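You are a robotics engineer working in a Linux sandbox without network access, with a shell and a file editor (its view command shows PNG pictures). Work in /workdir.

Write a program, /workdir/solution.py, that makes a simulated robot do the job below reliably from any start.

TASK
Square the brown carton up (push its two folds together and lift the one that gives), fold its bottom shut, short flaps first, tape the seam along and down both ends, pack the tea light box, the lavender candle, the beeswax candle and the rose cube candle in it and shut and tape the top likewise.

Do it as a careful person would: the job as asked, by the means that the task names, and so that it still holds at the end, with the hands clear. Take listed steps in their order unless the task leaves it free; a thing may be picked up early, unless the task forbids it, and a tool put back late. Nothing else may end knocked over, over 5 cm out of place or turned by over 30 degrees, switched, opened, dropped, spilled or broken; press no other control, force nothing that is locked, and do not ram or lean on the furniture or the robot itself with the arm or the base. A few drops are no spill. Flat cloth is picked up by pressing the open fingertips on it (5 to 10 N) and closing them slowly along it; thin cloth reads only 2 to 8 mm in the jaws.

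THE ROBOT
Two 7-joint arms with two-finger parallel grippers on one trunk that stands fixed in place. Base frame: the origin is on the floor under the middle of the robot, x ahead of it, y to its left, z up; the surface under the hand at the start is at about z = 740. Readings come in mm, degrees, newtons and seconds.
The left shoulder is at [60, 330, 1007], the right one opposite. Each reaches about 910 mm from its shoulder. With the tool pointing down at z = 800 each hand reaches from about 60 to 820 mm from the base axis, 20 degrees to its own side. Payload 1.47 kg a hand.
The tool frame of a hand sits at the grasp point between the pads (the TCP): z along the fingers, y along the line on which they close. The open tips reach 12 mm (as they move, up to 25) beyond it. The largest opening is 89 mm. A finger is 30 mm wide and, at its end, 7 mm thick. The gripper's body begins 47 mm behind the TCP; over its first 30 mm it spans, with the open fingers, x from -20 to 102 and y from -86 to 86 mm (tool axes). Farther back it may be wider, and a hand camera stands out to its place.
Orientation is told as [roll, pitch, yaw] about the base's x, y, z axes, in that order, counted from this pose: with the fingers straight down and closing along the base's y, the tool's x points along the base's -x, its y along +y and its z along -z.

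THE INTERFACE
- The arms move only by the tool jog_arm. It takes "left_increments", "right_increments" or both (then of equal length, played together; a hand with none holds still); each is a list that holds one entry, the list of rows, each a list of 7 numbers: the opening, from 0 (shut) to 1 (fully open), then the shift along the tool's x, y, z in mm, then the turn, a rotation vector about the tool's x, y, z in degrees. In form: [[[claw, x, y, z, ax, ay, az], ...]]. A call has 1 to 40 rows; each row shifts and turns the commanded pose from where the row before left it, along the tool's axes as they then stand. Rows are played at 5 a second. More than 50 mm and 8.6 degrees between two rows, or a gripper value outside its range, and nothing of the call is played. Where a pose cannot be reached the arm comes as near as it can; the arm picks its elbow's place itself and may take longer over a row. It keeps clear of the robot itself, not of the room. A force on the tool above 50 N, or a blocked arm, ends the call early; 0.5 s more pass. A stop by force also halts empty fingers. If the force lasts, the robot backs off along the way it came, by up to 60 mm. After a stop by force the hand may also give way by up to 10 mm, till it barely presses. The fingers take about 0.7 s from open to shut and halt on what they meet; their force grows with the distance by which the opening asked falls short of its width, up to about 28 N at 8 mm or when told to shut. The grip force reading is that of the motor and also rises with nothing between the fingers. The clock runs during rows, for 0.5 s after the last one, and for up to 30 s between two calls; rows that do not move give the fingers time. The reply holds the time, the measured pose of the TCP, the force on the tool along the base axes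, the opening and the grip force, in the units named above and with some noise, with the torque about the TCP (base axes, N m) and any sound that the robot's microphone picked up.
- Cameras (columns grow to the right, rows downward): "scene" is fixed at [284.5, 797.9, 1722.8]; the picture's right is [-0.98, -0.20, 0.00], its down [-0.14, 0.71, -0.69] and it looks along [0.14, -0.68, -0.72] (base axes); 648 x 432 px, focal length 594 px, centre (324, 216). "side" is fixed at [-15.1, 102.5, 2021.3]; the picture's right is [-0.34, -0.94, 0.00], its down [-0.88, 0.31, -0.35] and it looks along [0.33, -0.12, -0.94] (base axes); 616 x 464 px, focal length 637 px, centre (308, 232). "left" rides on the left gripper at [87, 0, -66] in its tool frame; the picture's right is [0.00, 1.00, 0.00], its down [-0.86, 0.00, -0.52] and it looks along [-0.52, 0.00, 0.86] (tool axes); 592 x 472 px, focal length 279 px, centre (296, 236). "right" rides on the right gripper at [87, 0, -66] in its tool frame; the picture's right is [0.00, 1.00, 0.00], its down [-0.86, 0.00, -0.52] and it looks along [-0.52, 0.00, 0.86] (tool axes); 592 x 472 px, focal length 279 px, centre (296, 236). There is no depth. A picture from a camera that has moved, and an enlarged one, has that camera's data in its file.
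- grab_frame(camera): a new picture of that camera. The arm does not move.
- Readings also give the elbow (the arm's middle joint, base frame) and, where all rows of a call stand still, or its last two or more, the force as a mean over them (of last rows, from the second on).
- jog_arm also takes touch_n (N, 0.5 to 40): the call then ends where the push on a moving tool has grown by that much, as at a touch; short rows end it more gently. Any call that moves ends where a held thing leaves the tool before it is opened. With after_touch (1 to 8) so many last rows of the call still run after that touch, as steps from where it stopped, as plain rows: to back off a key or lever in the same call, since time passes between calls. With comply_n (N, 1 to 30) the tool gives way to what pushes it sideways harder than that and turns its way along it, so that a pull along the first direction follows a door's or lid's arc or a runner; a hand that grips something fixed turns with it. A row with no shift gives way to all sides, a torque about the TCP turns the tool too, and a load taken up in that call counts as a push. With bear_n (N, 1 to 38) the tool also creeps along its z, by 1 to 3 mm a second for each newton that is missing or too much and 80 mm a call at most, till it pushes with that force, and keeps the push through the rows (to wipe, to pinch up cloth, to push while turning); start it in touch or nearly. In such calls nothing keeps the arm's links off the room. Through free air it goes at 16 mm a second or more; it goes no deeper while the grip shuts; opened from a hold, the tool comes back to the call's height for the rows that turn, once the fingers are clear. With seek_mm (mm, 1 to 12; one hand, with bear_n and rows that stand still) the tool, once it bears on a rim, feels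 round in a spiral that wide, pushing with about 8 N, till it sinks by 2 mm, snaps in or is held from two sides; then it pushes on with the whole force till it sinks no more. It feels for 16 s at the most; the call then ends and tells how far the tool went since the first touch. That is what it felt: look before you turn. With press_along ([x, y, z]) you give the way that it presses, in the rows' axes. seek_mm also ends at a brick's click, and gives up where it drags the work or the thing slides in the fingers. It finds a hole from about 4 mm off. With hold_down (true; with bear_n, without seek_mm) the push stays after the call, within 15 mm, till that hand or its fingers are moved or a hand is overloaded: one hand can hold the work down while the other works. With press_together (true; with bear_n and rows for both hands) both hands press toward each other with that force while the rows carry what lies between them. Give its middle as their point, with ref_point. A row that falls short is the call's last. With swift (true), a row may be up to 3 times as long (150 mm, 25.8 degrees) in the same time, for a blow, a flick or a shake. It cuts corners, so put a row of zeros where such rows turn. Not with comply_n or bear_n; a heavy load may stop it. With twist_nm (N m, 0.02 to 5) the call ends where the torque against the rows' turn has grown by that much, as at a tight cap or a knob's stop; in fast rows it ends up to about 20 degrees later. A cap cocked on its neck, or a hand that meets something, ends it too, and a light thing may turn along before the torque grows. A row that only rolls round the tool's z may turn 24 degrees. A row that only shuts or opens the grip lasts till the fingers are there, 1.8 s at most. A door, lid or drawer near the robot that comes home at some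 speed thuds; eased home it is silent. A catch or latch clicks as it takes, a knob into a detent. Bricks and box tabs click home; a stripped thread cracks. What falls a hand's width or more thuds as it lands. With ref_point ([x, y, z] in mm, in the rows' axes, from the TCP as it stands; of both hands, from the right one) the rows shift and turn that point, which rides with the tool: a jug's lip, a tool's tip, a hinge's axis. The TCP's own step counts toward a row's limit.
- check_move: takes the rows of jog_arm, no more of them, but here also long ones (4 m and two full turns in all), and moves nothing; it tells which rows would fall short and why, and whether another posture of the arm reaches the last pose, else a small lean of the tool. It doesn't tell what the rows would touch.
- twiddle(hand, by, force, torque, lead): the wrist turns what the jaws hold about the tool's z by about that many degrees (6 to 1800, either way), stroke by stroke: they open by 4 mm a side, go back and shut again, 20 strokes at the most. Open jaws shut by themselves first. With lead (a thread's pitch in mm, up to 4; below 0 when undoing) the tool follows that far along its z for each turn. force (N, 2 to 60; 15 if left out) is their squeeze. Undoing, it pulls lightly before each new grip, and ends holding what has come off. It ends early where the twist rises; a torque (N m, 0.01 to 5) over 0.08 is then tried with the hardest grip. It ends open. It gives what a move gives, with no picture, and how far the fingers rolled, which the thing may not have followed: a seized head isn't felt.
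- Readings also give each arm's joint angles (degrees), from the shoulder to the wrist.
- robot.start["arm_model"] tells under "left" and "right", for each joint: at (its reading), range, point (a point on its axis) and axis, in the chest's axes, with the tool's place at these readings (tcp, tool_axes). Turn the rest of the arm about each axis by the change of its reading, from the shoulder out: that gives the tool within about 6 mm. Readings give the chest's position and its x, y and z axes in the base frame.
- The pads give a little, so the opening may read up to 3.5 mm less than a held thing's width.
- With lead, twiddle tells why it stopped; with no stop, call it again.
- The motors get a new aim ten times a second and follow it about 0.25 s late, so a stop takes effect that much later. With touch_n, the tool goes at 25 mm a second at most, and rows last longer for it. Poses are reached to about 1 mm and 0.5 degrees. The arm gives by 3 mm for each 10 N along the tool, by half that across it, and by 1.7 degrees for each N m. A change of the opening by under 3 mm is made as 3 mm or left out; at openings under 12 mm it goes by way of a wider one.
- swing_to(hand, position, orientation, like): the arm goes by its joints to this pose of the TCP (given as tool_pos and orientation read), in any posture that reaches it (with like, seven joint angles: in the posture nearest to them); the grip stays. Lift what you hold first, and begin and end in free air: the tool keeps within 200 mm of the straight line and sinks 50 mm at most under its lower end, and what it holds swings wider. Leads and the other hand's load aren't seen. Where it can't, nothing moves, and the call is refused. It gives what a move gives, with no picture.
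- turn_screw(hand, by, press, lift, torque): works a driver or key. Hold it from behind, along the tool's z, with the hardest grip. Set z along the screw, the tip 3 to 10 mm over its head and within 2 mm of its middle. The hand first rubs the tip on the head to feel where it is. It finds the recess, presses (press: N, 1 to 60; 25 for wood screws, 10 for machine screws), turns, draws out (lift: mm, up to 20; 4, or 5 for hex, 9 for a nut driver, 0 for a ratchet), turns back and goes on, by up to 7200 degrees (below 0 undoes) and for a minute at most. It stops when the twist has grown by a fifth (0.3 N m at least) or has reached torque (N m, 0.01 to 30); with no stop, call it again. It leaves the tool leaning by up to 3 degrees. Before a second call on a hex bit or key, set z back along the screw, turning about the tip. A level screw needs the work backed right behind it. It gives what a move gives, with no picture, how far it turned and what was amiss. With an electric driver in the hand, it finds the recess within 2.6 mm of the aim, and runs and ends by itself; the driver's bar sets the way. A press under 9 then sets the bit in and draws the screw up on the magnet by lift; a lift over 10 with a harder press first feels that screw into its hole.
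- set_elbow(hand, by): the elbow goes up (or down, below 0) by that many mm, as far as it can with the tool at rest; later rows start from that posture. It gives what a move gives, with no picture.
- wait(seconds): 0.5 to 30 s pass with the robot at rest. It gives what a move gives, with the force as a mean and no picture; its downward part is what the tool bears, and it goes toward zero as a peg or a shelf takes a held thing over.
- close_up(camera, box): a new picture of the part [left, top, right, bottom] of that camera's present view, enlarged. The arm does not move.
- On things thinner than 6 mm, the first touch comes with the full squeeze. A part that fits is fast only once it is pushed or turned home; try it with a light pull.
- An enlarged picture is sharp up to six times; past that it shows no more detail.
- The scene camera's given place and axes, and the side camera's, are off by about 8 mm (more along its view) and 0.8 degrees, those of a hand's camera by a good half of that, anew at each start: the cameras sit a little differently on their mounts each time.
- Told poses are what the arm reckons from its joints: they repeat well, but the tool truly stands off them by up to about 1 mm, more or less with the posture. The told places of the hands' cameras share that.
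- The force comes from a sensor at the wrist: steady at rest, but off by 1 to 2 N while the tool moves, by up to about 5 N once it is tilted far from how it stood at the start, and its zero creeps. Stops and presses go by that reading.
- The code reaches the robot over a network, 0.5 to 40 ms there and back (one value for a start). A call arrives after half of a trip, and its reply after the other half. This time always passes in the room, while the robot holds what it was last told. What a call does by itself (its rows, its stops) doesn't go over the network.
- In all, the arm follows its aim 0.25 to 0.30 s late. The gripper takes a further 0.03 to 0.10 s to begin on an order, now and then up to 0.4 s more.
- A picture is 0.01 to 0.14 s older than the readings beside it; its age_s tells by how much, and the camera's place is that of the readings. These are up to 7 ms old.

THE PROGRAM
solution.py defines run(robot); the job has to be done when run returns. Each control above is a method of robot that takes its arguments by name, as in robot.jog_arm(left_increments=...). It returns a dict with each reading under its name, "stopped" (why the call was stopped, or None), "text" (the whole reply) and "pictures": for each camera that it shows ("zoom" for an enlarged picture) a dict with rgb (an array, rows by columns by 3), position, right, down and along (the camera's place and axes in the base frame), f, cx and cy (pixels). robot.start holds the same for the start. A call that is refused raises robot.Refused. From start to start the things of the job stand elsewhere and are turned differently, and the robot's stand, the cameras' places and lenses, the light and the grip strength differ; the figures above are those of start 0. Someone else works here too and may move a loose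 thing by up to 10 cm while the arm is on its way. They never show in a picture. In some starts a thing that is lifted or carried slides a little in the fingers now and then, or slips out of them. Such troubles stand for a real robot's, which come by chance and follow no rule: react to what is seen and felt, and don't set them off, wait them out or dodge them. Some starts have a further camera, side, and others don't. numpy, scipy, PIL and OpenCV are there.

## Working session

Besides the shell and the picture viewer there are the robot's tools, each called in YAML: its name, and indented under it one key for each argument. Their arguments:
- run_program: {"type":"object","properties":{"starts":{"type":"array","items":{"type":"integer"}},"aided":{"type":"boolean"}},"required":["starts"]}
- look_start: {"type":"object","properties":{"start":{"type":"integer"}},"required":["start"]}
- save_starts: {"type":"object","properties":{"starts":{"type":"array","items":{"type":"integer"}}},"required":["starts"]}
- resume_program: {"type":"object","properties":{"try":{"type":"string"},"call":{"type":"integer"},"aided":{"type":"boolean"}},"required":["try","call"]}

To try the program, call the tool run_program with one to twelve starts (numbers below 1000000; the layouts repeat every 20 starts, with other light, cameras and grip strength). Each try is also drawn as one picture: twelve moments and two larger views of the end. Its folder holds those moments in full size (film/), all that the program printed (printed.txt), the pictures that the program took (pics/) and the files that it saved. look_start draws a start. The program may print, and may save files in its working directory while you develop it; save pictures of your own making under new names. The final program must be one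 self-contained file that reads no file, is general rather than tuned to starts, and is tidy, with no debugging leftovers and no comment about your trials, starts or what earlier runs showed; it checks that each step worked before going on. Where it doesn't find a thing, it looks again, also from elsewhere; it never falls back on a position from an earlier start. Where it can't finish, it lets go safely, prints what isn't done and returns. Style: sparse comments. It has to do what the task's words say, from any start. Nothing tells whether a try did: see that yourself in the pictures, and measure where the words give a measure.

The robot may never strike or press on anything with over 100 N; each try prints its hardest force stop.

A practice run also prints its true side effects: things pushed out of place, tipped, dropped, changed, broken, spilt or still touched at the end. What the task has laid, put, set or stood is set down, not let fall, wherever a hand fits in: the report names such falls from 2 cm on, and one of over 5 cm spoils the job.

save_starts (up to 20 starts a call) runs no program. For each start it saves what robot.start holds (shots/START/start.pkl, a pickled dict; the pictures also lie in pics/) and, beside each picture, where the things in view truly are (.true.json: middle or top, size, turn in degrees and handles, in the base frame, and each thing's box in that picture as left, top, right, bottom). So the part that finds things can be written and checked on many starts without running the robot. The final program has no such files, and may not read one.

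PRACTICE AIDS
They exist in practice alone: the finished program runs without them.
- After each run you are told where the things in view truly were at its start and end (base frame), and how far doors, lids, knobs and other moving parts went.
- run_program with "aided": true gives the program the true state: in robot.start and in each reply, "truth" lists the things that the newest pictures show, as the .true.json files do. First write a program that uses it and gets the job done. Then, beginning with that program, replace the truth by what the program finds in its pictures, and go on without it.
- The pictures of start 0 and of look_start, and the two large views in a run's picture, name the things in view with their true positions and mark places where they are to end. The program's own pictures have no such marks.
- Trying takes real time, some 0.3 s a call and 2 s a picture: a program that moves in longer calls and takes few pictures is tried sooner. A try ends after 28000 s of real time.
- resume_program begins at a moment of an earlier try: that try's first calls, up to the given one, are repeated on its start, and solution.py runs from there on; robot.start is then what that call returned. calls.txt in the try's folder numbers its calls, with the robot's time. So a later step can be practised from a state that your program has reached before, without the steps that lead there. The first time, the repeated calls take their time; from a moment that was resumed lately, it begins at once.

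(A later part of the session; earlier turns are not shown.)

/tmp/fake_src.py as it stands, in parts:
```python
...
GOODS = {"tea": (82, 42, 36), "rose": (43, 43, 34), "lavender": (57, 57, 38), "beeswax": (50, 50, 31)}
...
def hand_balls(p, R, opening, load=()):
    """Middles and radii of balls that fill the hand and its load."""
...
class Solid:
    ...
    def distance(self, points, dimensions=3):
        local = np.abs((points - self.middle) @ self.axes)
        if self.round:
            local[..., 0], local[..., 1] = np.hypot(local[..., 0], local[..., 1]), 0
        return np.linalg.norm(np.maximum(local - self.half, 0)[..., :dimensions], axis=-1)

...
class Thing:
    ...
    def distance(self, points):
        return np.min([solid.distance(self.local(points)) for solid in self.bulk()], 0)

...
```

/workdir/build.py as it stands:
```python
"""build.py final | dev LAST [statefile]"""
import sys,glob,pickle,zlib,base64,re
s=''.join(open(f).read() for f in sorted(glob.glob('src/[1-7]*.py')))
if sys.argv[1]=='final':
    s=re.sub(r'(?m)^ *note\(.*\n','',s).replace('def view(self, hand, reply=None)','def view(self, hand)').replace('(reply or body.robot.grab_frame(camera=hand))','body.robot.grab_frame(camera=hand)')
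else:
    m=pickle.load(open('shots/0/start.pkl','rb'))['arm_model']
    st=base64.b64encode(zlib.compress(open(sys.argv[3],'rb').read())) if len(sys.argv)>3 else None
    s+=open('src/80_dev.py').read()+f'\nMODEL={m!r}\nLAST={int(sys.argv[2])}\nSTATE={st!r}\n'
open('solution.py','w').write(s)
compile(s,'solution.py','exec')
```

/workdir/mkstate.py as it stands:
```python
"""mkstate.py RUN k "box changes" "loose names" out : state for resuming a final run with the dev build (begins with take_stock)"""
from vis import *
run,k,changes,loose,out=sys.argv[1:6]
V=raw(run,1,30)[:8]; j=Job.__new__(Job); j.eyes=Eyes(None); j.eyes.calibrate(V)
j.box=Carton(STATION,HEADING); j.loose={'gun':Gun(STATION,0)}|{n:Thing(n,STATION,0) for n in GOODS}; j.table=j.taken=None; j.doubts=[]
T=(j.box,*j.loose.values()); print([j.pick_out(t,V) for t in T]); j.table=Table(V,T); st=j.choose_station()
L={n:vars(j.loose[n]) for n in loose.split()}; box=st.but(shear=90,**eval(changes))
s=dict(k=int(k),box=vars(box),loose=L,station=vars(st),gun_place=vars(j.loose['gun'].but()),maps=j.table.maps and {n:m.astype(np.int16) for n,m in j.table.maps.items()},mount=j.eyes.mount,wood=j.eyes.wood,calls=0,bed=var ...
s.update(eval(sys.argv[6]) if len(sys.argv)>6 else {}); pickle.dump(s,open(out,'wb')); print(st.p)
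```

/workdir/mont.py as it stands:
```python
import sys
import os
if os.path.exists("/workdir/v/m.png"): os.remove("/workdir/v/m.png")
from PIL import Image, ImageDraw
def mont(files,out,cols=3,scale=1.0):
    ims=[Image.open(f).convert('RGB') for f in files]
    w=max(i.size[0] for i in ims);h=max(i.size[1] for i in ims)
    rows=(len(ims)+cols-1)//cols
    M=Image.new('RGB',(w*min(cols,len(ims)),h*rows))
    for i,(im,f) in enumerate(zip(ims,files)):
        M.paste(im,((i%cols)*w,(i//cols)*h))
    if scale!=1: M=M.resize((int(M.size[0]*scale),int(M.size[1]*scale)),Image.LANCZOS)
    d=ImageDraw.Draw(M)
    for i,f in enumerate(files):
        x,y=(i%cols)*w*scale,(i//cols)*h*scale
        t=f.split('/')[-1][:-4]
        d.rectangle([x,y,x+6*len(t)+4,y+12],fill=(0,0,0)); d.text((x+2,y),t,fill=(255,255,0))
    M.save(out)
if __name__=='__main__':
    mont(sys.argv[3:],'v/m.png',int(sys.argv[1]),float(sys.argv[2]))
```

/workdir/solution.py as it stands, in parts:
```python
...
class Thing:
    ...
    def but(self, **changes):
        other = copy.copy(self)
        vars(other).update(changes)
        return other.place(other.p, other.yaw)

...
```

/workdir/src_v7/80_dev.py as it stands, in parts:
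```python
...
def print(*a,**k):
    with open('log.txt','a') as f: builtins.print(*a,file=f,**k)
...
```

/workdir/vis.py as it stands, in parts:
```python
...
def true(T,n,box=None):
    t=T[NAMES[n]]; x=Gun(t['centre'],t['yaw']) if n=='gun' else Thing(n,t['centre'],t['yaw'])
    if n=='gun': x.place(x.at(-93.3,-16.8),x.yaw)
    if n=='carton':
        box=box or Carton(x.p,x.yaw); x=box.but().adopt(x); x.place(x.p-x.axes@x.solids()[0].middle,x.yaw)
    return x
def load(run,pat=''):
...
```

```bash
cd /workdir && P=runs/074_start4003/pics; python3 mont.py 3 0.8 $P/000_side.png $P/030_right.png $P/039_right.png $P/053_left.png $P/070_left.png $P/071_right.png $P/090_left.png $P/091_right.png $P/263_left.png $P/278_left.png $P/302_right.png $P/333_right.png
```

```text
(no output)
```

View /workdir/v/m.png

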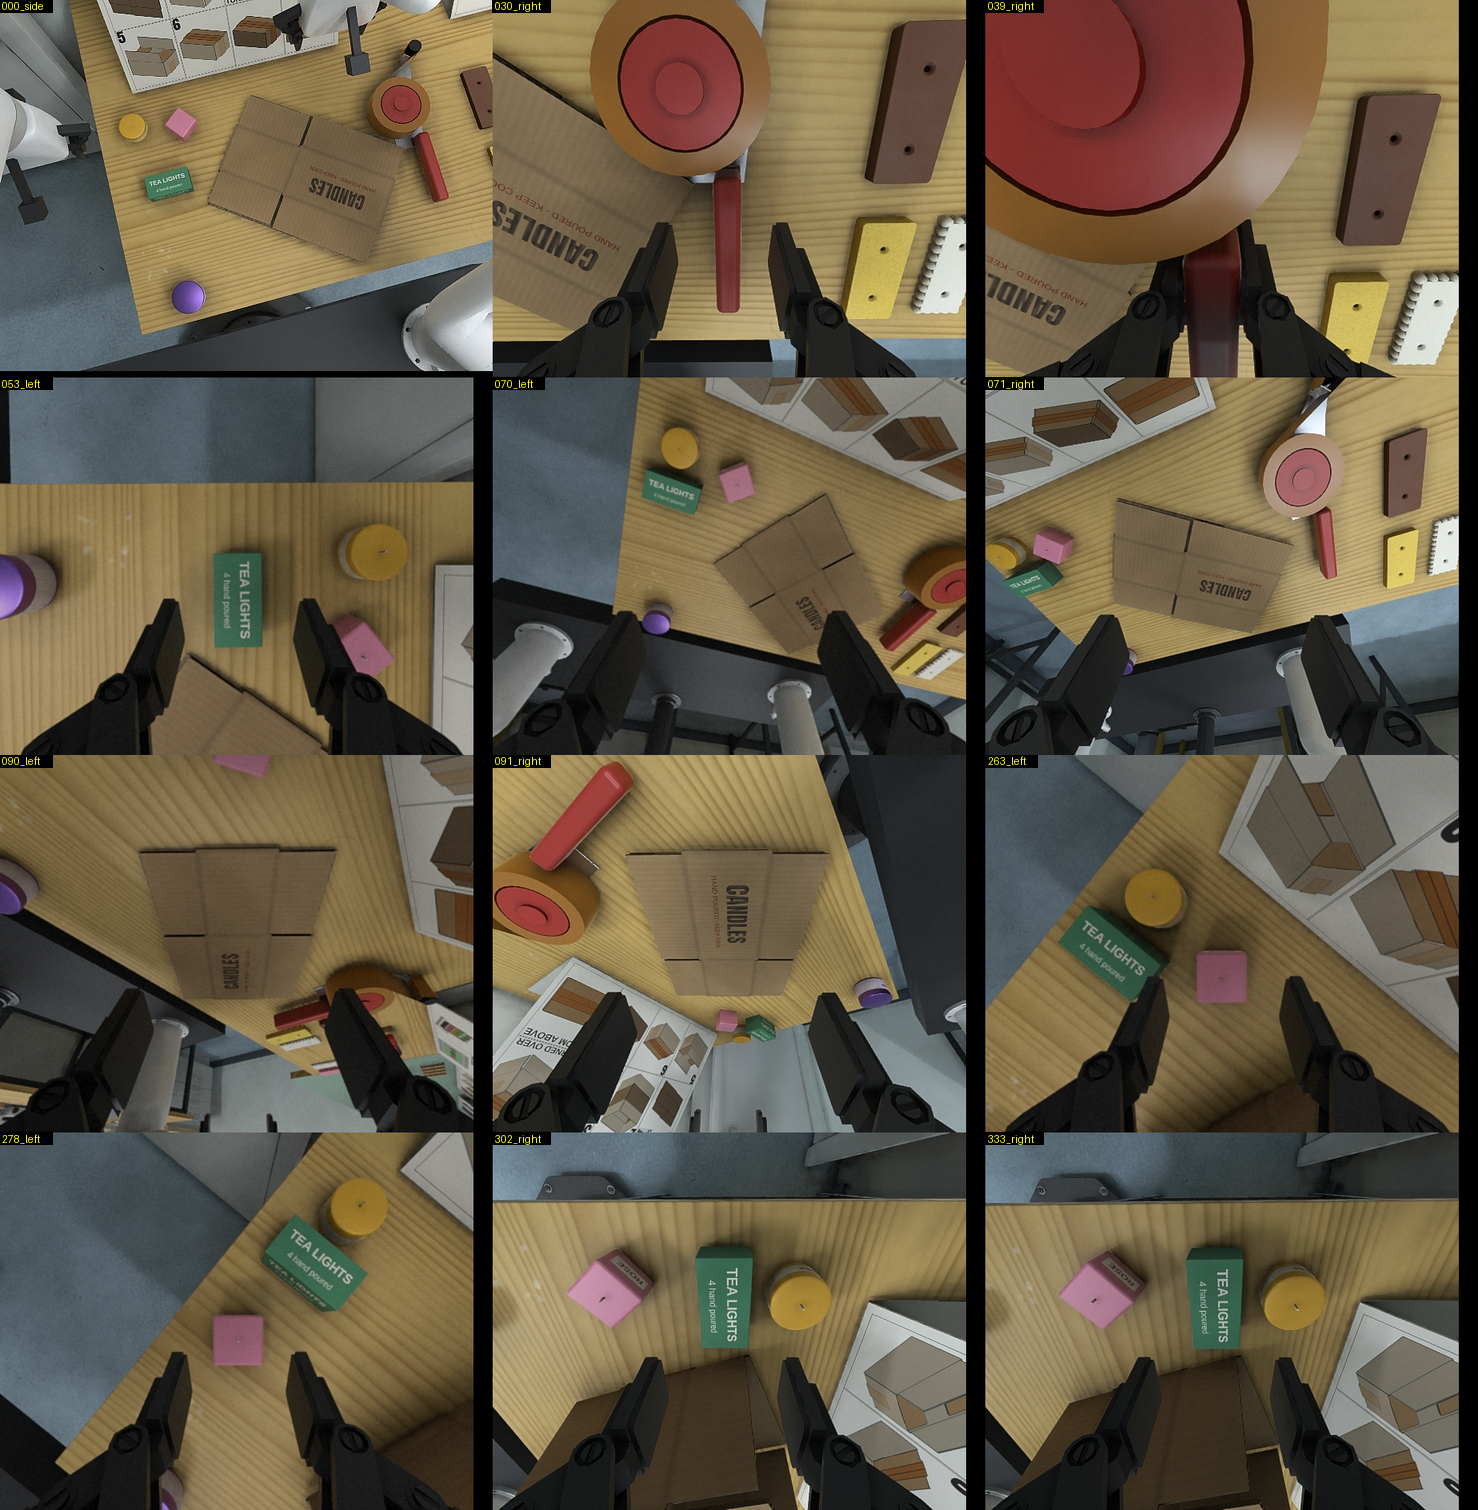

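```bash
cd /workdir && python3 build.py dev 1 && tail -c 200 solution.py
```

```text
slides': [False, False, False, False, False, False, False], 'tcp': [429.5, -170.5, -3.5], 'tool_axes': [[-1.0, -0.0011, 0.0009], [-0.0011, 1.0, -0.0007], [-0.0009, -0.0007, -1.0]]}}
LAST=1
STATE=None
```

run_program:
  starts: [4003]
  aided: true

```text
start 4003: the program ran to its end; ended at 363 s after 182 calls; force stops 0; side effects: none; picture: runs/075_start4003/film.png
truly, at the start (base frame, mm): brown carton middle [444.0, -131.0, 742.0], turned -125.0 degrees; tea light box middle [454.0, 71.0, 758.0], turned -90.0 degrees; brown carton inside top [408.0, -105.0, 808.0], turned -125.0 degrees; lavender candle middle [244.0, 84.0, 760.0], turned -95.0 degrees; beeswax candle middle [578.0, 112.0, 757.0], turned 141.0 degrees; rose cube candle middle [561.0, 22.0, 758.0], turned 129.0 degrees; brown carton left top flap middle [526.0, -153.0, 748.0], turned to 0.0 degrees (shut 90.0, open 0.0); brown carton front top flap middle [512.0, -180.0, 742.0], turned to 0.0 degrees (shut 90.0, open 0.0); carton leaflet middle [747.0, -110.0, 873.0], turned -90.0 degrees; brown carton back top flap middle [437.0, -286.0, 750.0], turned to 0.0 degrees (shut 90.0, open 0.0); red tape gun middle [447.0, -393.0, 769.0], turned -1.0 degrees; brown carton left wall middle [461.0, -107.0, 748.0], turned to 2.0 degrees (shut 90.0, open 0.0); brown carton right top flap middle [416.0, -308.0, 744.0], turned to -0.0 degrees (shut 90.0, open 0.0); brown carton back wall middle [368.0, -237.0, 750.0], turned to 178.0 degrees (shut 90.0, open 0.0); brown carton right wall middle [351.0, -262.0, 744.0], turned to 2.0 degrees (shut 90.0, open 0.0); brown carton left bottom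 flap middle [396.0, -60.0, 748.0], turned to 0.0 degrees (shut 90.0, open 0.0)
truly, at the end (base frame, mm): brown carton middle [402.0, -148.0, 856.0], turned -70.0 degrees; tea light box middle [390.0, 119.0, 758.0], turned -90.0 degrees; brown carton inside top [464.0, -125.0, 901.0], turned -70.0 degrees; lavender candle middle [244.0, 84.0, 760.0], turned -95.0 degrees; beeswax candle middle [578.0, 112.0, 757.0], turned 141.0 degrees; rose cube candle middle [481.0, 111.0, 758.0], turned 130.0 degrees; brown carton right bottom flap middle [498.0, -216.0, 936.0], turned to 1.5 degrees (shut 90.0, open 0.0); brown carton right wall middle [498.0, -217.0, 856.0], turned to 89.3 degrees (shut 90.0, open 0.0); brown carton front bottom flap middle [402.0, -148.0, 940.0], turned to 0.0 degrees (shut 90.0, open 0.0); brown carton back bottom flap middle [528.0, -104.0, 940.0], turned to 0.0 degrees (shut 90.0, open 0.0); red tape gun middle [494.0, -412.0, 769.0], turned -2.0 degrees; brown carton right top flap middle [498.0, -217.0, 777.0], turned to 0.4 degrees (shut 90.0, open 0.0); brown carton back wall middle [528.0, -104.0, 856.0], turned to 90.7 degrees (shut 90.0, open 0.0); brown carton left bottom flap middle [431.0, -35.0, 936.0], turned to 0.0 degrees (shut 90.0, open 0.0); brown carton front top flap middle [402.0, -148.0, 773.0], turned to 0.1 degrees (shut 90.0, open 0.0); brown carton left wall middle [431.0, -35.0, 856.0], turned to 89.3 degrees (shut 90.0, open 0.0)
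truly, parts that move: brown carton left top flap turns from 90 (shut) to 0 (open) degrees: 0 at the start, 0 to 0 on the way, 0 at the end; brown carton front top flap turns from 90 (shut) to 0 (open) degrees: 0 at the start, 0 to 0.1 on the way, 0.1 at the end; brown carton back top flap turns from 90 (shut) to 0 (open) degrees: 0 at the start, 0 to 0.1 on the way, 0.1 at the end; brown carton left wall turns from 90 (shut) to 0 (open) degrees: 2 at the start, 2 to 132.2 on the way, 89.3 at the end; brown carton right top flap turns from 90 (shut) to 0 (open) degrees: -0 at the start, -0 to 0.4 on the way, 0.4 at the end; brown carton back wall turns from 90 (shut) to 0 (open) degrees: 178 at the start, 47.8 to 178 on the way, 90.7 at the end; brown carton right wall turns from 90 (shut) to 0 (open) degrees: 2 at the start, 2 to 132.2 on the way, 89.3 at the end; brown carton left bottom flap turns from 90 (shut) to 0 (open) degrees: 0 at the start, 0 to 0 on the way, 0 at the end
```

```bash
cd /workdir && cut -c1-260 runs/075_start4003/log.txt
```

```text
  25 mount [-0.9  1.9  0.5  0.4 -0.1  0.   5.4 -1.2  1.4 -0.2 -0.4  0. ] 2315
  25 station [ 465. -125.] box [ 405.4 -185. ] -126
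  44 #### 0 square the carton up (call 18, real 49)
  44 spot gun [ 353. -409.] -> [ 400. -430.] 0 26
  56 see gun 0.92 2 err [ 0.4 -2.3] 0.0
  67 gun grip [47.   2.  30.4] 12.3 0.25 1.00 76
  67    true grip resid [0.6 2.9 1.1] [array([0.2, 2.7, 3.7])]
  78 gun down err [-0.2 -4.5] 1.0
  78 spot tea [455.  71.] -> [390. 120.] 0 41
  88 see tea 0.86 1 err [1.  0.7] 0.2
 105 down tea 0.2 41.5
 110 see tea 0.86 1 err [1.1 0.6] -0.2
 110 limber right [5] 0 0 [-81. -39.  62. 118.  34.  84. -30.]
 120 see carton 0.87 3 err [-0.4  0.3] -0.5
 133 slide 7.0 [-1.5  1.5  4.6] [-1.6  0.1 10.1]
 147 limber right [9] 0 0 [-81. -39.  62. 118.  34.  84. -30.]
 154 see carton 0.86 4 err [0. 1.] -0.8
 178 folds [ 0.2 -0.2] 0.4 -2.5
 186 sq 22 F=18.4 du=-2.6 dz=-5.7 0.6 C[432, -82, 742] y-110 t0 Bw=160 Lw=20 Rw=20 
 194 sq 60.0 F=8.3 du=4.2 dz=-7.3 5.3 C[421, -116, 742] y-110 t0 Bw=125 Lw=55 Rw=55 
 202 sq 97 F=15.3 du=5.2 dz=-1.1 -0.1 C[410, -145, 742] y-109 t0 Bw=86 Lw=94 Rw=94 
 204 sq 97 F=13.2 du=4.6 dz=-1.0 -0.1 C[410, -146, 742] y-109 t0 Bw=85 Lw=95 Rw=95 
 220 sq 133 F=3.4 du=70.9 dz=2.7 165.5 C[410, -146, 742] y-109 t0 Bw=48 Lw=132 Rw=132 
 245 see carton 0.83 7 err [-0.1 -1.3] 0.0
 245 squared 90.0 err [-0.1 -1.3] 0.0 C[416, -128, 742] y-110 t0 Bw=91 Lw=89 Rw=89 
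 248 #### 1 turn its bottom up (call 123, real 259)
 248 spot rose [562.  22.] -> [480. 110.] 0 67
 258 see rose 0.89 1 err [ 0.5 -0.5] 0.2
 276 down rose -0.4 43.9
 281 see rose 0.88 1 err [-0.2 -0.6] 0.0
 286 see carton 0.85 0 err [-0.5 -1.3] 0.0 stale
 298 squeeze -3.0 5.6 C[416, -128, 742] y-110 t0 Bw=91 Lw=89 Rw=89 
 303 carried 4.1 C[416, -128, 742] y-110 t0 Bw=94 Lw=86 Rw=86 
 310 see carton 0.70 4 err [50.5  0. ] 39.5 stale
 327 see carton 0.69 1 err [50.9 -0.6] 39.8 stale
 342 squeeze -4.3 6.9 C[416, -128, 742] y-110 t0 Bw=90 Lw=90 Rw=90 
 348 carried 7.1 C[416, -128, 742] y-110 t0 Bw=90 Lw=90 Rw=90 
 357 see carton 0.82 1 err [-0.5 -0.5] 0.0
 363 END C[402, -148, 856] y-70 t90 Bb=0 Fb=0 Lb=0 Rb=2  real 360 cpu 32
```

```bash
cd /workdir && python3 - <<'E'
s=open('mkstate.py').read()
s=s.replace("box=st.but(shear=90,**eval(changes))","box=j.box if changes=='flat' else st.but(**{'shear':90,**eval(changes)})")
open('mkstate.py','w').write(s)
E
python3 mkstate.py 074_start4003 0 flat "gun tea rose lavender beeswax" lay/a4003.pkl && python3 build.py dev 1 lay/a4003.pkl && grep -c STATE solution.py; sed -n 140,290p runs/074_start4003/calls.txt | tr '\n' ';'
```

```text
[np.True_, np.True_, np.True_, np.True_, np.True_, np.True_]
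[465. -95. 740.]
3
140 288.7 s wait;141 293.5 s jog_arm;142 297.3 s jog_arm;143 299.8 s swing_to;144 300.8 s wait;145 303.8 s jog_arm;146 303.8 s grab_frame;147 303.9 s grab_frame;148 307.9 s jog_arm;149 307.9 s grab_frame;150 308.0 s grab_frame;151 310.6 s jog_arm;152 310.7 s grab_frame;153 310.7 s grab_frame;154 313.6 s jog_arm;155 313.6 s grab_frame;156 313.6 s grab_frame;157 332.6 s jog_arm;158 333.9 s swing_to;159 335.0 s wait;160 337.7 s swing_to;161 338.8 s wait;162 343.7 s jog_arm;163 343.8 s grab_frame;164 343.9 s grab_frame;165 346.4 s jog_arm;166 349.6 s jog_arm;167 350.6 s wait;168 352.6 s jog_arm;169 353.8 s jog_arm;170 354.9 s jog_arm;171 356.1 s jog_arm;172 358.7 s jog_arm;173 359.7 s jog_arm;174 360.7 s wait;175 362.5 s jog_arm;176 366.9 s jog_arm;177 368.4 s swing_to;178 369.4 s wait;179 370.5 s swing_to;180 371.5 s wait;181 375.9 s jog_arm;182 375.9 s grab_frame;183 376.0 s grab_frame;184 378.2 s jog_arm;185 379.6 s jog_arm;186 380.6 s wait;187 385.2 s jog_arm;188 386.3 s wait;189 388.6 s jog_arm;190 389.6 s wait;191 390.8 s jog_arm;192 391.8 s wait;193 394.1 s jog_arm;194 395.1 s wait;195 396.2 s jog_arm;196 397.3 s wait;197 399.6 s jog_arm;198 401.6 s jog_arm;199 403.6 s jog_arm;200 405.5 s jog_arm;201 407.5 s jog_arm;202 409.5 s jog_arm;203 411.4 s jog_arm;204 413.4 s jog_arm;205 415.4 s jog_arm;206 417.4 s jog_arm;207 419.3 s jog_arm;208 421.3 s jog_arm;209 423.3 s jog_arm;210 425.2 s jog_arm;211 428.2 s jog_arm;212 430.2 s jog_arm;213 432.1 s jog_arm;214 434.1 s jog_arm;215 436.1 s jog_arm;216 438.0 s jog_arm;217 448.6 s wait;218 449.5 s jog_arm;219 450.5 s wait;220 459.1 s jog_arm;221 460.5 s jog_arm;222 464.6 s jog_arm;223 464.6 s grab_frame;224 464.7 s grab_frame;225 470.4 s jog_arm;226 471.7 s swing_to;227 472.8 s wait;228 475.9 s jog_arm;229 476.0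 s grab_frame;230 477.4 s jog_arm;231 478.5 s wait;232 481.0 s jog_arm;233 483.0 s jog_arm;234 485.0 s jog_arm;235 487.5 s jog_arm;236 488.9 s jog_arm;237 489.9 s wait;238 492.8 s jog_arm;239 493.9 s wait;240 494.6 s jog_arm;241 497.6 s jog_arm;242 499.0 s jog_arm;243 499.0 s grab_frame;244 503.9 s jog_arm;245 503.9 s grab_frame;246 504.0 s grab_frame;247 506.3 s jog_arm;248 510.7 s jog_arm;249 511.7 s wait;250 513.1 s jog_arm;251 514.9 s jog_arm;252 516.0 s jog_arm;253 521.2 s jog_arm;254 522.8 s jog_arm;255 524.6 s jog_arm;256 526.5 s jog_arm;257 528.5 s jog_arm;258 528.5 s grab_frame;259 528.6 s grab_frame;260 533.8 s jog_arm;261 535.9 s swing_to;262 537.0 s wait;263 538.1 s jog_arm;264 542.1 s jog_arm;265 542.1 s grab_frame;266 543.6 s jog_arm;267 544.6 s wait;268 546.8 s jog_arm;269 547.8 s wait;270 549.1 s jog_arm;271 550.2 s wait;272 551.4 s jog_arm;273 552.4 s wait;274 556.4 s jog_arm;275 558.1 s jog_arm;276 559.2 s swing_to;277 560.2 s wait;278 563.2 s jog_arm;279 563.2 s grab_frame;280 563.3 s grab_frame;281 567.3 s jog_arm;282 567.4 s grab_frame;283 567.4 s grab_frame;284 570.1 s jog_arm;285 570.1 s grab_frame;286 570.2 s grab_frame;287 573.0 s jog_arm;288 573.0 s grab_frame;289 573.1 s grab_frame;290 586.5 s jog_arm;
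```

resume_program:
  try: "074_start4003"
  call: 67
  aided: true

```text
start 4003: the program ran to its end; ended at 665 s after 284 calls; force stops 0; side effects: none; picture: runs/076_start4003/film.png
truly, at the start (base frame, mm): brown carton middle [444.0, -131.0, 742.0], turned -125.0 degrees; tea light box middle [454.0, 71.0, 758.0], turned -90.0 degrees; brown carton inside top [408.0, -105.0, 808.0], turned -125.0 degrees; lavender candle middle [244.0, 84.0, 760.0], turned -95.0 degrees; beeswax candle middle [578.0, 112.0, 757.0], turned 141.0 degrees; rose cube candle middle [561.0, 22.0, 758.0], turned 129.0 degrees; brown carton left top flap middle [526.0, -153.0, 748.0], turned to 0.0 degrees (shut 90.0, open 0.0); brown carton front top flap middle [512.0, -180.0, 742.0], turned to 0.0 degrees (shut 90.0, open 0.0); carton leaflet middle [747.0, -110.0, 873.0], turned -90.0 degrees; brown carton back top flap middle [437.0, -286.0, 750.0], turned to 0.0 degrees (shut 90.0, open 0.0); red tape gun middle [447.0, -393.0, 769.0], turned -1.0 degrees; brown carton left wall middle [461.0, -107.0, 748.0], turned to 2.0 degrees (shut 90.0, open 0.0); brown carton right top flap middle [416.0, -308.0, 744.0], turned to -0.0 degrees (shut 90.0, open 0.0); brown carton back wall middle [368.0, -237.0, 750.0], turned to 178.0 degrees (shut 90.0, open 0.0); brown carton right wall middle [351.0, -262.0, 744.0], turned to 2.0 degrees (shut 90.0, open 0.0); brown carton left bottom flap middle [396.0, -60.0, 748.0], turned to 0.0 degrees (shut 90.0, open 0.0)
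truly, at the end (base frame, mm): brown carton middle [464.0, -94.0, 742.0], turned -70.0 degrees; tea light box middle [516.0, 110.0, 758.0], turned -90.0 degrees; brown carton inside top [422.0, -109.0, 808.0], turned -70.0 degrees; lavender candle middle [244.0, 84.0, 760.0], turned -95.0 degrees; beeswax candle middle [583.0, 115.0, 757.0], turned 138.0 degrees; rose cube candle middle [421.0, 120.0, 758.0], turned 129.0 degrees; brown carton right bottom flap middle [422.0, -215.0, 808.0], turned to -0.0 degrees (shut 90.0, open 0.0); brown carton right wall middle [497.0, -188.0, 809.0], turned to 87.5 degrees (shut 90.0, open 0.0); brown carton back bottom flap middle [387.0, -128.0, 875.0], turned to 0.0 degrees (shut 90.0, open 0.0); red tape gun middle [494.0, -411.0, 769.0], turned -1.0 degrees; brown carton back wall middle [466.0, -99.0, 875.0], turned to 92.5 degrees (shut 90.0, open 0.0); brown carton right top flap middle [573.0, -160.0, 808.0], turned to 0.3 degrees (shut 90.0, open 0.0); brown carton back top flap middle [544.0, -71.0, 875.0], turned to -0.2 degrees (shut 90.0, open 0.0); brown wax sponge middle [468.0, -561.0, 747.0], turned 0.0 degrees; brown carton front bottom flap middle [385.0, -122.0, 742.0], turned to 0.0 degrees (shut 90.0, open 0.0); brown carton left top flap middle [507.0, 22.0, 809.0], turned to 0.0 degrees (shut 90.0, open 0.0)
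truly, parts that move: brown carton left top flap turns from 90 (shut) to 0 (open) degrees: 0 at the start, 0 to 0 on the way, 0 at the end; brown carton front top flap turns from 90 (shut) to 0 (open) degrees: 0 at the start, 0 to 0.4 on the way, 0.4 at the end; brown carton back top flap turns from 90 (shut) to 0 (open) degrees: 0 at the start, -0.2 to 0.1 on the way, -0.2 at the end; brown carton left wall turns from 90 (shut) to 0 (open) degrees: 2 at the start, 2 to 132.8 on the way, 87.5 at the end; brown carton right top flap turns from 90 (shut) to 0 (open) degrees: -0 at the start, -0 to 0.3 on the way, 0.3 at the end; brown carton back wall turns from 90 (shut) to 0 (open) degrees: 178 at the start, 47.3 to 178 on the way, 92.5 at the end; brown carton right wall turns from 90 (shut) to 0 (open) degrees: 2 at the start, 2 to 132.8 on the way, 87.5 at the end; brown carton left bottom flap turns from 90 (shut) to 0 (open) degrees: 0 at the start, 0 to 0 on the way, 0 at the end
GAVE UP turn its bottom up
```

```bash
cd /workdir && grep -v found runs/076_start4003/log.txt | cut -c1-280 | head -70; cat sj.py
```

```text
 173 #### 0 square the carton up (call 19, real 130)
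 180 limber right [5] 0 0 [-81. -39.  62. 118.  34.  84. -30.]
 188 see carton 0.88 2 err [-0.1  0.7] -0.8
 202 slide 7.0 [0.5 0.  5.2] [-2.2 -0.1 10.1]
 215 limber right [11] 0 0 [-88. -48.  63. 118.  42.  90. -36.]
 219 see carton 0.89 2 err [0. 0.] -0.5
 243 folds [ 0.3 -0.1] 0.2 -2.2
 251 sq 22 F=19.3 du=-3.3 dz=-4.5 0.1 C[431, -119, 742] y-111 t0 Bw=160 Lw=20 Rw=20 
 259 sq 60.0 F=7.0 du=2.9 dz=-6.6 6.1 C[420, -153, 742] y-111 t0 Bw=124 Lw=56 Rw=56 
 267 sq 97 F=15.6 du=4.5 dz=-1.1 0.1 C[409, -182, 742] y-110 t0 Bw=85 Lw=95 Rw=95 
 269 sq 97 F=13.8 du=4.2 dz=-1.0 0.1 C[409, -183, 742] y-110 t0 Bw=85 Lw=95 Rw=95 
 282 sq 133 F=3.4 du=69.8 dz=2.1 165.0 C[408, -184, 742] y-110 t0 Bw=47 Lw=133 Rw=133 
 308 see carton 0.87 5 err [-0.1 -0.2] -0.8 stale
 308 squared 90.0 err [-0.1 -0.2] -0.8 stale C[414, -168, 742] y-110 t0 Bw=90 Lw=90 Rw=90 
 311 #### 1 turn its bottom up (call 86, real 283)
 311 spot rose [562.  21.] -> [420. 120.] 0 86
 321 see rose 0.92 0 err [ 0.9 -1.3] 0.5
 339 down rose -0.6 43.9
 344 see rose 0.90 2 err [ 0.5 -0.4] 0.2
 349 see carton 0.86 0 err [-0.1 -0.2] -0.8 stale
 361 squeeze -3.5 5.6 C[414, -168, 742] y-110 t0 Bw=90 Lw=90 Rw=90 
 366 carried 5.7 C[414, -168, 742] y-110 t0 Bw=93 Lw=87 Rw=87 
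 374 see carton 0.76 3 err [51.  70.8] 39.5 stale
 374 spot tea [517. 110.] -> [330. 100.] 0 102
 388 see tea 0.90 1 err [0.5 0.7] -0.2
 394 touch True 11.5 [ 0.  -0.1  0.3]
 396 touch True 5.4 [-0.2 -0.1  0.4]
 398 touch True 5.1 [-0.1 -0.2  0.6]
Trouble: the fingers do not get round the tea
 411 !!JUMP carton 89 [414.0, -168.0, 742.0]->[464.0, -94.0, 742.0] yaw -110.0->-70.0 fresh=False call 143 dist [385, 353, 385, 353] ['<module>', 'run', 'attempt', 'take_stock', 'survey']
 422 spot tea [517. 110.] -> [330. 110.] 0 101
 443 see tea 0.90 1 err [0.5 0.7] -0.2
 449 touch True 5.7 [-0.2  0.1  0.7]
 451 touch True 5.6 [-0.1 -0.1  1. ]
Trouble: the fingers do not get round the tea
 473 spot tea [516. 109.] -> [330. 110.] 0 100
 494 see tea 0.90 1 err [0.5 0.5] -0.2
 500 touch True 5.4 [-0.1 -0.2  0.4]
 502 touch True 5.4 [ 0.2 -0.1  0.3]
Trouble: the fingers do not get round the tea
 524 spot tea [517. 109.] -> [330. 110.] 0 100
 544 see tea 0.90 1 err [0.5 0.5] -0.5
 550 touch True 5.6 [-0.7 -0.3  0.4]
 553 touch True 5.4 [-0.1 -0.3  0.3]
Trouble: the fingers do not get round the tea
 576 spot tea [517. 109.] -> [330. 110.] 0 100
 597 see tea 0.89 1 err [0.1 0.5] -0.5
 603 touch True 5.6 [-0.2  0.3  0.2]
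 605 touch True 5.4 [-0.1  0.3  0.6]
Trouble: the fingers do not get round the tea
 627 spot tea [517. 109.] -> [330. 110.] 0 100
 648 see tea 0.90 1 err [0.5 0.5] -0.2
 654 touch True 5.4 [ 0.  -0.3  0.4]
 656 touch True 5.2 [-0.2 -0.5  0.5]
Trouble: the fingers do not get round the tea
 664 GAVE UP turn its bottom up
 665 END C[464, -94, 742] y-70 t0 Bt=-0 Bw=92 Lt=0 Rt=0 Rw=88  real 610 cpu 79
import pickle,sys,glob,numpy as np
np.set_printoptions(precision=0,suppress=True,linewidth=220)
def show(run,a,b,h,n):
    with open(glob.glob(f'runs/{run}/jogs.pkl')[0],'rb') as f:
        while True:
            try: c,name,k,r,st=pickle.load(f)
            except EOFError: break
            if a<r['time']<b:
                g=[x for x in r.get('truth',[]) if n in x['name']]
                print(c,f"{r['time']:.1f}",name[:4],[s for s in st if s not in('push','drive','play')][-2:],np.array(r[h+'_tool_pos']),np.array(r[h+'_wrist_force']),r[h+'_opening'],r[h+'_gripper_force'],(np.array(g[0]['centre']),g[0]['yaw'],g[0]['tilt']) if g else '',(r['stopped'] or '')[15:60],r.get('heard') or '')
show(sys.argv[1],float(sys.argv[2]),float(sys.argv[3]),sys.argv[4],sys.argv[5])
```

```bash
cd /workdir && python3 sj.py 076_start4003 386 400 right tea; python3 - <<'E'
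from vis import *
V=load('076_start4003','grasp')
for v in V[1:3]:
    print(v.name,[ (p[0],p[1][:,0],p[1][:,2],p[2]) for p in v.d['poses']])
v=V[2]; box=v.box; p,R,o=v.d['poses'][1]; p=p-Z*90
T={n:true(v.T,n) for n in GOODS}
balls,r=hand_balls(p,R,60)
print(box.p,box.yaw)
print('box',box.distance(balls)-r)
for n,t in T.items(): print(n,(t.distance(balls)-r).min())
E
```

```text
126 387.7 jog_ ['convey', 'grasp'] [517. 110. 871.] [0. 0. 0.] 59.5 0.2 (array([516., 110., 758.]), -90.0, 0)  
128 389.4 jog_ ['convey', 'grasp'] [517. 111. 820.] [-0.  0.  0.] 59.5 0.1 (array([516., 110., 758.]), -90.0, 0)  
129 390.4 wait ['grasp', 'touch_down'] [516. 111. 821.] [-0.  0. -0.] 59.5 0.1 (array([516., 110., 758.]), -90.0, 0)  
130 392.8 jog_ ['grasp', 'touch_down'] [517. 112. 792.] [-0.  0.  0.] 59.5 0.0 (array([516., 110., 758.]), -90.0, 0) 9 (right hand): the force on the tool changed 
131 393.8 wait ['grasp', 'touch_down'] [516. 111. 792.] [-0.  0.  0.] 59.5 0.1 (array([516., 110., 758.]), -90.0, 0)  
132 395.2 jog_ ['grasp', 'touch_down'] [518. 112. 786.] [-1.  0.  0.] 59.5 0.1 (array([516., 110., 758.]), -90.0, 0) 4 (right hand): the force on the tool changed 
133 396.3 wait ['grasp', 'touch_down'] [518. 112. 786.] [-0.  0.  0.] 59.5 0.1 (array([516., 110., 758.]), -90.0, 0)  
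134 397.5 jog_ ['grasp', 'touch_down'] [518. 112. 786.] [-0.  0.  0.] 59.5 0.2 (array([516., 110., 758.]), -90.0, 0) 3 (right hand): the force on the tool changed 
135 398.5 wait ['grasp', 'touch_down'] [518. 112. 786.] [-0. -0.  0.] 59.5 0.1 (array([516., 110., 758.]), -90.0, 0)  
v021_make_room_grasp_right [(array([ 470.5,  419.3, 1029.9]), array([ 1.,  0., -0.]), array([-0.,  0., -1.]), 88.7), (array([516.7, 110. , 870.9]), array([-0.,  1.,  0.]), array([-0.,  0., -1.]), 59.5)]
v030_make_room_grasp_right [(array([ 470.7,  420.5, 1029.5]), array([ 1., -0.,  0.]), array([ 0., -0., -1.]), 88.7), (array([519. , 109.4, 872.1]), array([0., 1., 0.]), array([ 0.,  0., -1.]), 59.5)]
[465.  -96.4 740. ] -70.25
box [ 77.5  61.8  62.2  66.1  71.7  48.1  43.9  88.8  73.8  74.3  78.6  83.1  57.8  50.7  21.6 145.9 123.9  79.3 128.4]
tea 1.9314495668664904
rose 20.94208173984962
lavender 180.41723864267524
beeswax -2.7529047655516017
```

```bash
cd /workdir && cat fake.py; cat gunfall.py
```

```text
"""Offline dry run: kinematics only."""
import sys,glob,pickle,json,time,builtins
src=''.join(open(f).read() for f in sorted(glob.glob('/workdir/src/[1-7]*.py')))
src=src.replace('beside(-5, *rises)','beside(-2, *rises)').replace('-12, 12)','0, 0)')
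open('/tmp/fake_src.py','w').write(src); exec(compile(src,'/tmp/fake_src.py','exec'))
np.set_printoptions(precision=0,suppress=True,linewidth=200)
V=len(sys.argv)<3
def note(t,show=True):
    if t.startswith('limber') and sys._getframe(2).f_code.co_name=='convey' and int(t.split()[4])<18: print('    ROOM',S.step[:9],sys._getframe(2).f_locals['good'].name,int(t.split()[4])//3)
    if t.startswith('spot') and V: print('   ',t[5:])
    if t.startswith('down') and sys._getframe(3).f_locals['grip'].keywords['tilt']<0: print('    NEGTILT',t.split()[1])
    if show and t.startswith("limber") and (V or eval(t[t.index("["):t.index("]")+1])[0]<8): print("    ",S.step,t[:t.rindex("[")])
def error(x): return ''
def state(x=0): return ''
def gun_true(j): return ''
NAMES={'tea':'tea light box','lavender':'lavender candle','beeswax':'beeswax candle','rose':'rose cube candle','gun':'red tape gun','carton':'brown carton'}
class S: step=''; m={}; w={}
def low(k,v):
    if v<S.m.get(k,1e9): S.m[k]=v; S.w[k]=([f.name for f in __import__('traceback').extract_stack() if hasattr(Job,f.name) or f.name=='glide'],dict(S.r.q))
class Fake:
    class Refused(Exception): pass
    def __init__(s,n):
        s.start=pickle.load(open(f'shots/{n}/start.pkl','rb')); s.t=0; ch=np.array(s.start['chest position'])
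        s.c={h:Chain(s.start['arm_model'][h],ch) for h in HANDS}; s.q={h:np.array(s.start[h+'_joint angles']) for h in HANDS}
        s.o={h:89. for h in HANDS}; s.aim={h:s.fk(h) for h in HANDS}; s.start.update(s.reply()); s.j=None
    def fk(s,h): p,R=s.c[h].forward(s.q[h][None])[:2]; return p[0],R[0]
    def reply(s):
        r=dict(time=s.t,stopped=None)
        for h in HANDS:
            p,R=s.fk(h); r.update({h+'_tool_pos':p,h+'_orientation':Rotation.from_matrix(R@DOWN).as_euler('xyz',degrees=True),h+'_wrist_force':np.zeros(3),h+'_opening':s.o[h],h+'_gripper_force':20,h+'_joint angles':s.q[h]})
        return r
    def watch(s):
        L=[]
        for h in HANDS:
            p,R,J,_=s.c[h].forward(s.q[h][None]); B,r=hand_balls(p[0],R[0],s.o[h]); A=np.vstack([np.linspace(J[0,1],J[0,3],5),np.linspace(J[0,3],J[0,5],7)])
            L.append((np.vstack([B,A]),np.r_[r,np.full(12,50)])); B,r=L[-1]
            lf=s.leaf.distance(B)-r; low('leaf',lf.min())
            if s.j and s.j.table:
                if 'grasp' in [f.name for f in __import__('traceback').extract_stack()]: low('box',(s.j.box.distance(B)-r).min())
                for t in s.j.loose.values():
                    if t is not s.j.taken and t is not getattr(s.j,'target',0): low('thing',(t.distance(B)-r).min())
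        low('arms',(cdist(L[0][0],L[1][0])-L[0][1][:,None]-L[1][1]).min())
    def jog_arm(s,**k):
        n=max(len(v[0]) for a,v in k.items() if a.endswith('increments'))
        for i in range(n):
            for h in HANDS:
                if h+'_increments' in k:
                    row=np.array(k[h+'_increments'][0][i]); p,R=s.aim[h]
                    assert np.linalg.norm(row[1:4])<=50 and np.linalg.norm(row[4:])<=8.6,row
                    s.aim[h]=p+R@row[1:4],R@from_rotvec(row[4:]); s.o[h]=row[0]*SPAN
                    if getattr(s,'w',None) and (s.w[0]==h or s.j.loose['gun'].rest!=UPRIGHT): s.o[h]=max(s.o[h],s.w[1])
                    if np.abs(row[1:]).max()>1e-6:
                        Q,pl=s.c[h].solve(*s.aim[h],s.q[h][None],3); dq=np.abs(Q[0]-s.q[h]).max(); s.q[h]=Q[0]; low(h,pl[0])
                        if V and pl[0]<0: print('       bad',h,int(pl[0]),s.aim[h][0],Q[0],terms(s.c[h],Q[0]),int(dq),[f.name for f in __import__('traceback').extract_stack()][-7:-4])
            if i%2==0: s.watch()
        s.t+=n/5+.5; return s.reply()
    def wait(s,seconds): s.t+=seconds+.5; return s.reply()
    def swing_to(s,hand,position,orientation,like):
        q0=s.q[hand]
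        for q in np.linspace(q0,like,6): s.q[hand]=q; s.watch()
        s.aim[hand]=s.fk(hand); s.t+=3; return s.reply()
class Dry(Job):
    def survey(s,*things):
        s.scan(SURVEY) if [s.body.unwind(h) for h in HANDS] else 0
        if s.table is None:
            for x in things:
                t=s.T[NAMES[x.name]]; x.place(t['centre'],t['yaw'])
                if x.name=='gun': x.place(x.at(-93.3,-16.8),x.yaw)
                if x.name=='carton': x.place(x.at(65,0),x.yaw)
    def inspect(s,slack=0,lookout=None):
        s.push(*[s.travel(h,*(lookout or s.overlook)(h)).rest(2) for h in HANDS]); s.looked=s.body.last
    def follow(s,t,v,k): return t.but()
    def feel_table(s,h): return 0
    def bear(s,*a): pass
    def check_gun(s): pass
    def grasp(s,hand,thing,pose,width,sq): s.target=thing; s.body.robot.w=hand,width; super().grasp(hand,thing,pose,width,sq)
    def release(s,*a): super().release(*a); s.body.robot.w=None
    def lay(s,toward,force,*marks):
        for m in marks: s.roll(m)
        return vec(*marks[-1])
    def handle(s,goal):
        f=s.body.force; s.body.force=lambda h: -SIDE[h]*s.box.u*9 if sys._getframe(1).f_code.co_name=='squeeze' else f(h)
        try: super().handle(goal)
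        finally: s.body.force=f
def measure_shear(*a): pass
def measure_flaps(box,v,which,*a): return [box.upper_flaps()[k] for k in which]
def bare_seam(*a): return 0
def displaced(*a): return 0
def fit(*a): return 1
Eyes.view=lambda *a:None
def terms(c,q):
    p,R,P,A=c.forward(q[None]); J=np.concatenate([np.cross(A,p[:,None]-P)/300,A],2)[0]; P=P[0]
    t=np.r_[q-c.low,c.high-q,(np.linalg.norm(P[5]-P[1])-222)/2,(P[3,2]-P[1,2]+30)/4,(P[5,2]-TABLE-100)/2,200*np.sqrt(np.linalg.eigvalsh(J.T@J)[0]+1e-4)-20]
    return ([f'J{i}lo' for i in range(1,8)]+[f'J{i}hi' for i in range(1,8)]+['near','elbow','wrist','sing'])[t.argmin()],int(t.min())
_ease=Body.ease
def ease(s,path):
    pl,Q=_ease(s,path)
    if V and pl<8:
        c=s.chain[path.hand]; q=Q[:1]; w=(99,)
        for i,(p,R,_) in enumerate(path.rows):
            q2,x=c.solve(p,R,q,3); x=min(x[0],60-2*np.abs(q2-q).max()); q=q2
            if x<w[0]: w=(int(x),i,len(path.rows),p,R[:,2]*10,q[0],terms(c,q[0]))
        print('      worst',*w)
    return pl,Q
Body.ease=ease
def dry(n):
    maps,T=pickle.load(open(f'lay/{n%20}.pkl','rb'))
    r=S.r=Fake(n); j=r.j=Dry(r); j.T=T; L=T.get('carton leaflet',dict(yaw=0,centre=(3000,0,0))); A=turn(Z,L['yaw'])
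    r.leaf=Solid(vec(*L['centre'])-A[:,1]*28,(420,6,297),A@turn(X,-27))
    def init(s,views,things): s.maps=maps
    Table.__init__=init; print('==',n); t0=time.time()
    for name,step in [('begin',lambda:0)]+j.steps():
        S.step=name; S.m={}; j.target=j.taken=None
        try:
            if j.table is None: j.take_stock()
            j.make_room()
            try: step()
            except OutOfReach: step()
        except Trouble as e: print('    TROUBLE',name,e); break
        if name=='begin': print('    station',j.station.p[:2],'box',j.box.p[:2],j.box.yaw,*((j.bed.p-j.box.p,j.bed.yaw) if j.bed.apart(j.box) else ()))
        bad={k:int(v) for k,v in S.m.items() if V or v<dict(arms=25,leaf=10,thing=3,box=12).get(k,3)}
        if bad: print(f'  {r.t:4.0f} {name}: {bad}',*[S.w['arms']]*(V and 'tape' in name),*[S.w.get('thing',[0])[0]]*bool(V and S.m.get('thing',9)<3))
    print(f'  done {r.t:.0f}s cpu {time.time()-t0:.0f}')
for n in sys.argv[1:]: dry(int(n))
"""dry run of lay_gun_flat/restore_gun from fallen poses: gunfall.py layout seed count"""
import sys
A=sys.argv[1:]; sys.argv=['x']
exec(open('fake.py').read()); V=False
def note(*a): pass
def setup(n):
    maps,T=pickle.load(open(f'lay/{n%20}.pkl','rb'))
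    r=S.r=Fake(n); j=r.j=Dry(r); j.T=T; L=T.get('carton leaflet',dict(yaw=0,centre=(3000,0,0))); A=turn(Z,L['yaw'])
    r.leaf=Solid(vec(*L['centre'])-A[:,1]*28,(420,6,297),A@turn(X,-27))
    def init(s,views,things): s.maps=maps
    Table.__init__=init; j.take_stock(); j.box=j.station.but(shear=90,pitch=-90,bottom=(45,90,45,90))
    for k in GOODS: del j.loose[k]
    return r,j
rng=np.random.default_rng(int(A[1]))
for n in eval(A[0]):
  for k in range(int(A[2])):
    r,j=setup(n); g=j.loose['gun']; g.rest=RESTS[(2,2,3,4,1)[k%5]]
    try: h=j.free_spot(j.gun_place,['right'])
    except Trouble: h=g
    c,yaw=h.at(93+rng.uniform(-30,30),rng.uniform(-70,0)),h.yaw+rng.uniform(-1,1)*(25 if k==0 else 180)
    g.place(c,yaw); g.place(g.at(-93.3,0),yaw); S.m={}
    def ts(): j.retire('right'); g.rest=UPRIGHT
    f=g.rest; j.gun_askew=lambda: False; j.take_stock=ts; td=j.touch_down; j.touch_down=lambda h,f,*p,beyond=0: td(h,f,*p)
    try: (j.lay_gun_flat if f in ON_EDGE else j.restore_gun)(); res='ok'
    except Trouble as e: res=str(e)
    print(n,f[:2],int(yaw),res,{k:int(v) for k,v in S.m.items() if v<15},end='; ',flush=True)
  print()
```

```bash
cd /workdir; cat fault.py | head -40; cat runs/074_start4006/printed.txt; ls runs/074_start4006/pics | grep png | tail -62 | tr '\n' ' '; tail -n 175 runs/074_start4006/calls.txt | head -75 | tr '\n' ';'
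```

```text
_touch=Bench.touch_down
FAULTS={'tea':45,'beeswax':80}
def _faulty(s,hand,force,*points,beyond=0.0):
    if hand in s.held and s.taken.name in FAULTS and not s.box.gap(points[-1]):
        b=s.body; h=FAULTS.pop(s.taken.name); w=s.held[hand]
        b.play(b.path(hand).to(vec(*points[0][:2],points[-1][2]+h),speed=60).rest(1))
        b.play(b.path(hand).rest(5,w+9)); b.play(b.path(hand).rest(5,w-4)); note('FAULT drop')
    return _touch(s,hand,force,*points,beyond=beyond)
Bench.touch_down=_faulty
_put=Job.put_gun; N=[0]
def _put2(s,place):
    N[0]+=1
    if N[0]==1: raise Trouble('FAULT aloft')
    return _put(s,place)
Job.put_gun=_put2
Trouble: the gun has slipped out of the fingers
Trouble: the fingers do not get round the gun
Trouble: the fingers do not get round the gun
Trouble: the fingers do not get round the gun
Trouble: the fingers do not get round the gun
Trouble: the fingers do not get round the gun
Not done: tape the top; put the tape gun back
428_left.png 438_left.png 445_left.png 452_left.png 460_left.png 467_left.png 474_left.png 482_left.png 488_left.png 489_right.png 498_left.png 499_right.png 507_left.png 508_right.png 518_left.png 519_right.png 527_right.png 541_left.png 542_right.png 544_left.png 545_right.png 547_left.png 548_right.png 550_left.png 551_right.png 559_right.png 571_left.png 572_right.png 574_left.png 575_right.png 577_left.png 578_right.png 580_left.png 581_right.png 589_right.png 601_left.png 602_right.png 604_left.png 605_right.png 607_left.png 608_right.png 610_left.png 611_right.png 619_right.png 631_left.png 632_right.png 634_left.png 635_right.png 637_left.png 638_right.png 640_left.png 641_right.png 649_right.png 661_left.png 662_right.png 664_left.png 665_right.png 667_left.png 668_right.png 670_left.png 671_right.png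 679_right.png 456 935.6 s jog_arm;457 939.1 s jog_arm;458 940.2 s wait;459 948.8 s jog_arm;460 950.2 s jog_arm;461 954.2 s jog_arm;462 962.7 s wait;463 965.7 s jog_arm;464 968.1 s jog_arm;465 968.1 s grab_frame;466 968.2 s grab_frame;467 973.7 s jog_arm;468 975.3 s swing_to;469 976.4 s wait;470 979.8 s swing_to;471 980.9 s wait;472 983.4 s jog_arm;473 983.5 s grab_frame;474 985.0 s jog_arm;475 986.0 s wait;476 988.6 s jog_arm;477 990.6 s jog_arm;478 992.8 s jog_arm;479 994.6 s jog_arm;480 995.6 s wait;481 997.2 s jog_arm;482 998.6 s jog_arm;483 1000.8 s jog_arm;484 1003.0 s swing_to;485 1004.0 s wait;486 1007.0 s jog_arm;487 1007.1 s grab_frame;488 1007.2 s grab_frame;489 1011.2 s jog_arm;490 1011.3 s grab_frame;491 1011.3 s grab_frame;492 1014.0 s jog_arm;493 1014.0 s grab_frame;494 1014.1 s grab_frame;495 1017.0 s jog_arm;496 1017.0 s grab_frame;497 1017.1 s grab_frame;498 1050.2 s jog_arm;499 1051.4 s swing_to;500 1052.4 s wait;501 1054.5 s swing_to;502 1055.6 s wait;503 1058.6 s jog_arm;504 1058.6 s grab_frame;505 1060.1 s jog_arm;506 1061.2 s wait;507 1063.3 s jog_arm;508 1064.3 s wait;509 1065.3 s jog_arm;510 1066.3 s wait;511 1067.7 s jog_arm;512 1071.0 s jog_arm;513 1073.3 s swing_to;514 1074.3 s wait;515 1077.3 s jog_arm;516 1077.3 s grab_frame;517 1077.4 s grab_frame;518 1081.5 s jog_arm;519 1081.5 s grab_frame;520 1081.6 s grab_frame;521 1084.2 s jog_arm;522 1084.3 s grab_frame;523 1084.4 s grab_frame;524 1087.2 s jog_arm;525 1087.3 s grab_frame;526 1087.4 s grab_frame;527 1120.1 s jog_arm;528 1121.2 s swing_to;529 1122.3 s wait;530 1124.4 s swing_to;
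```

```bash
cd /workdir && P=runs/074_start4006/pics; python3 mont.py 3 0.9 $P/527_right.png $P/542_right.png $P/545_right.png $P/548_right.png $P/559_right.png $P/679_right.png
```

```text
(no output)
```

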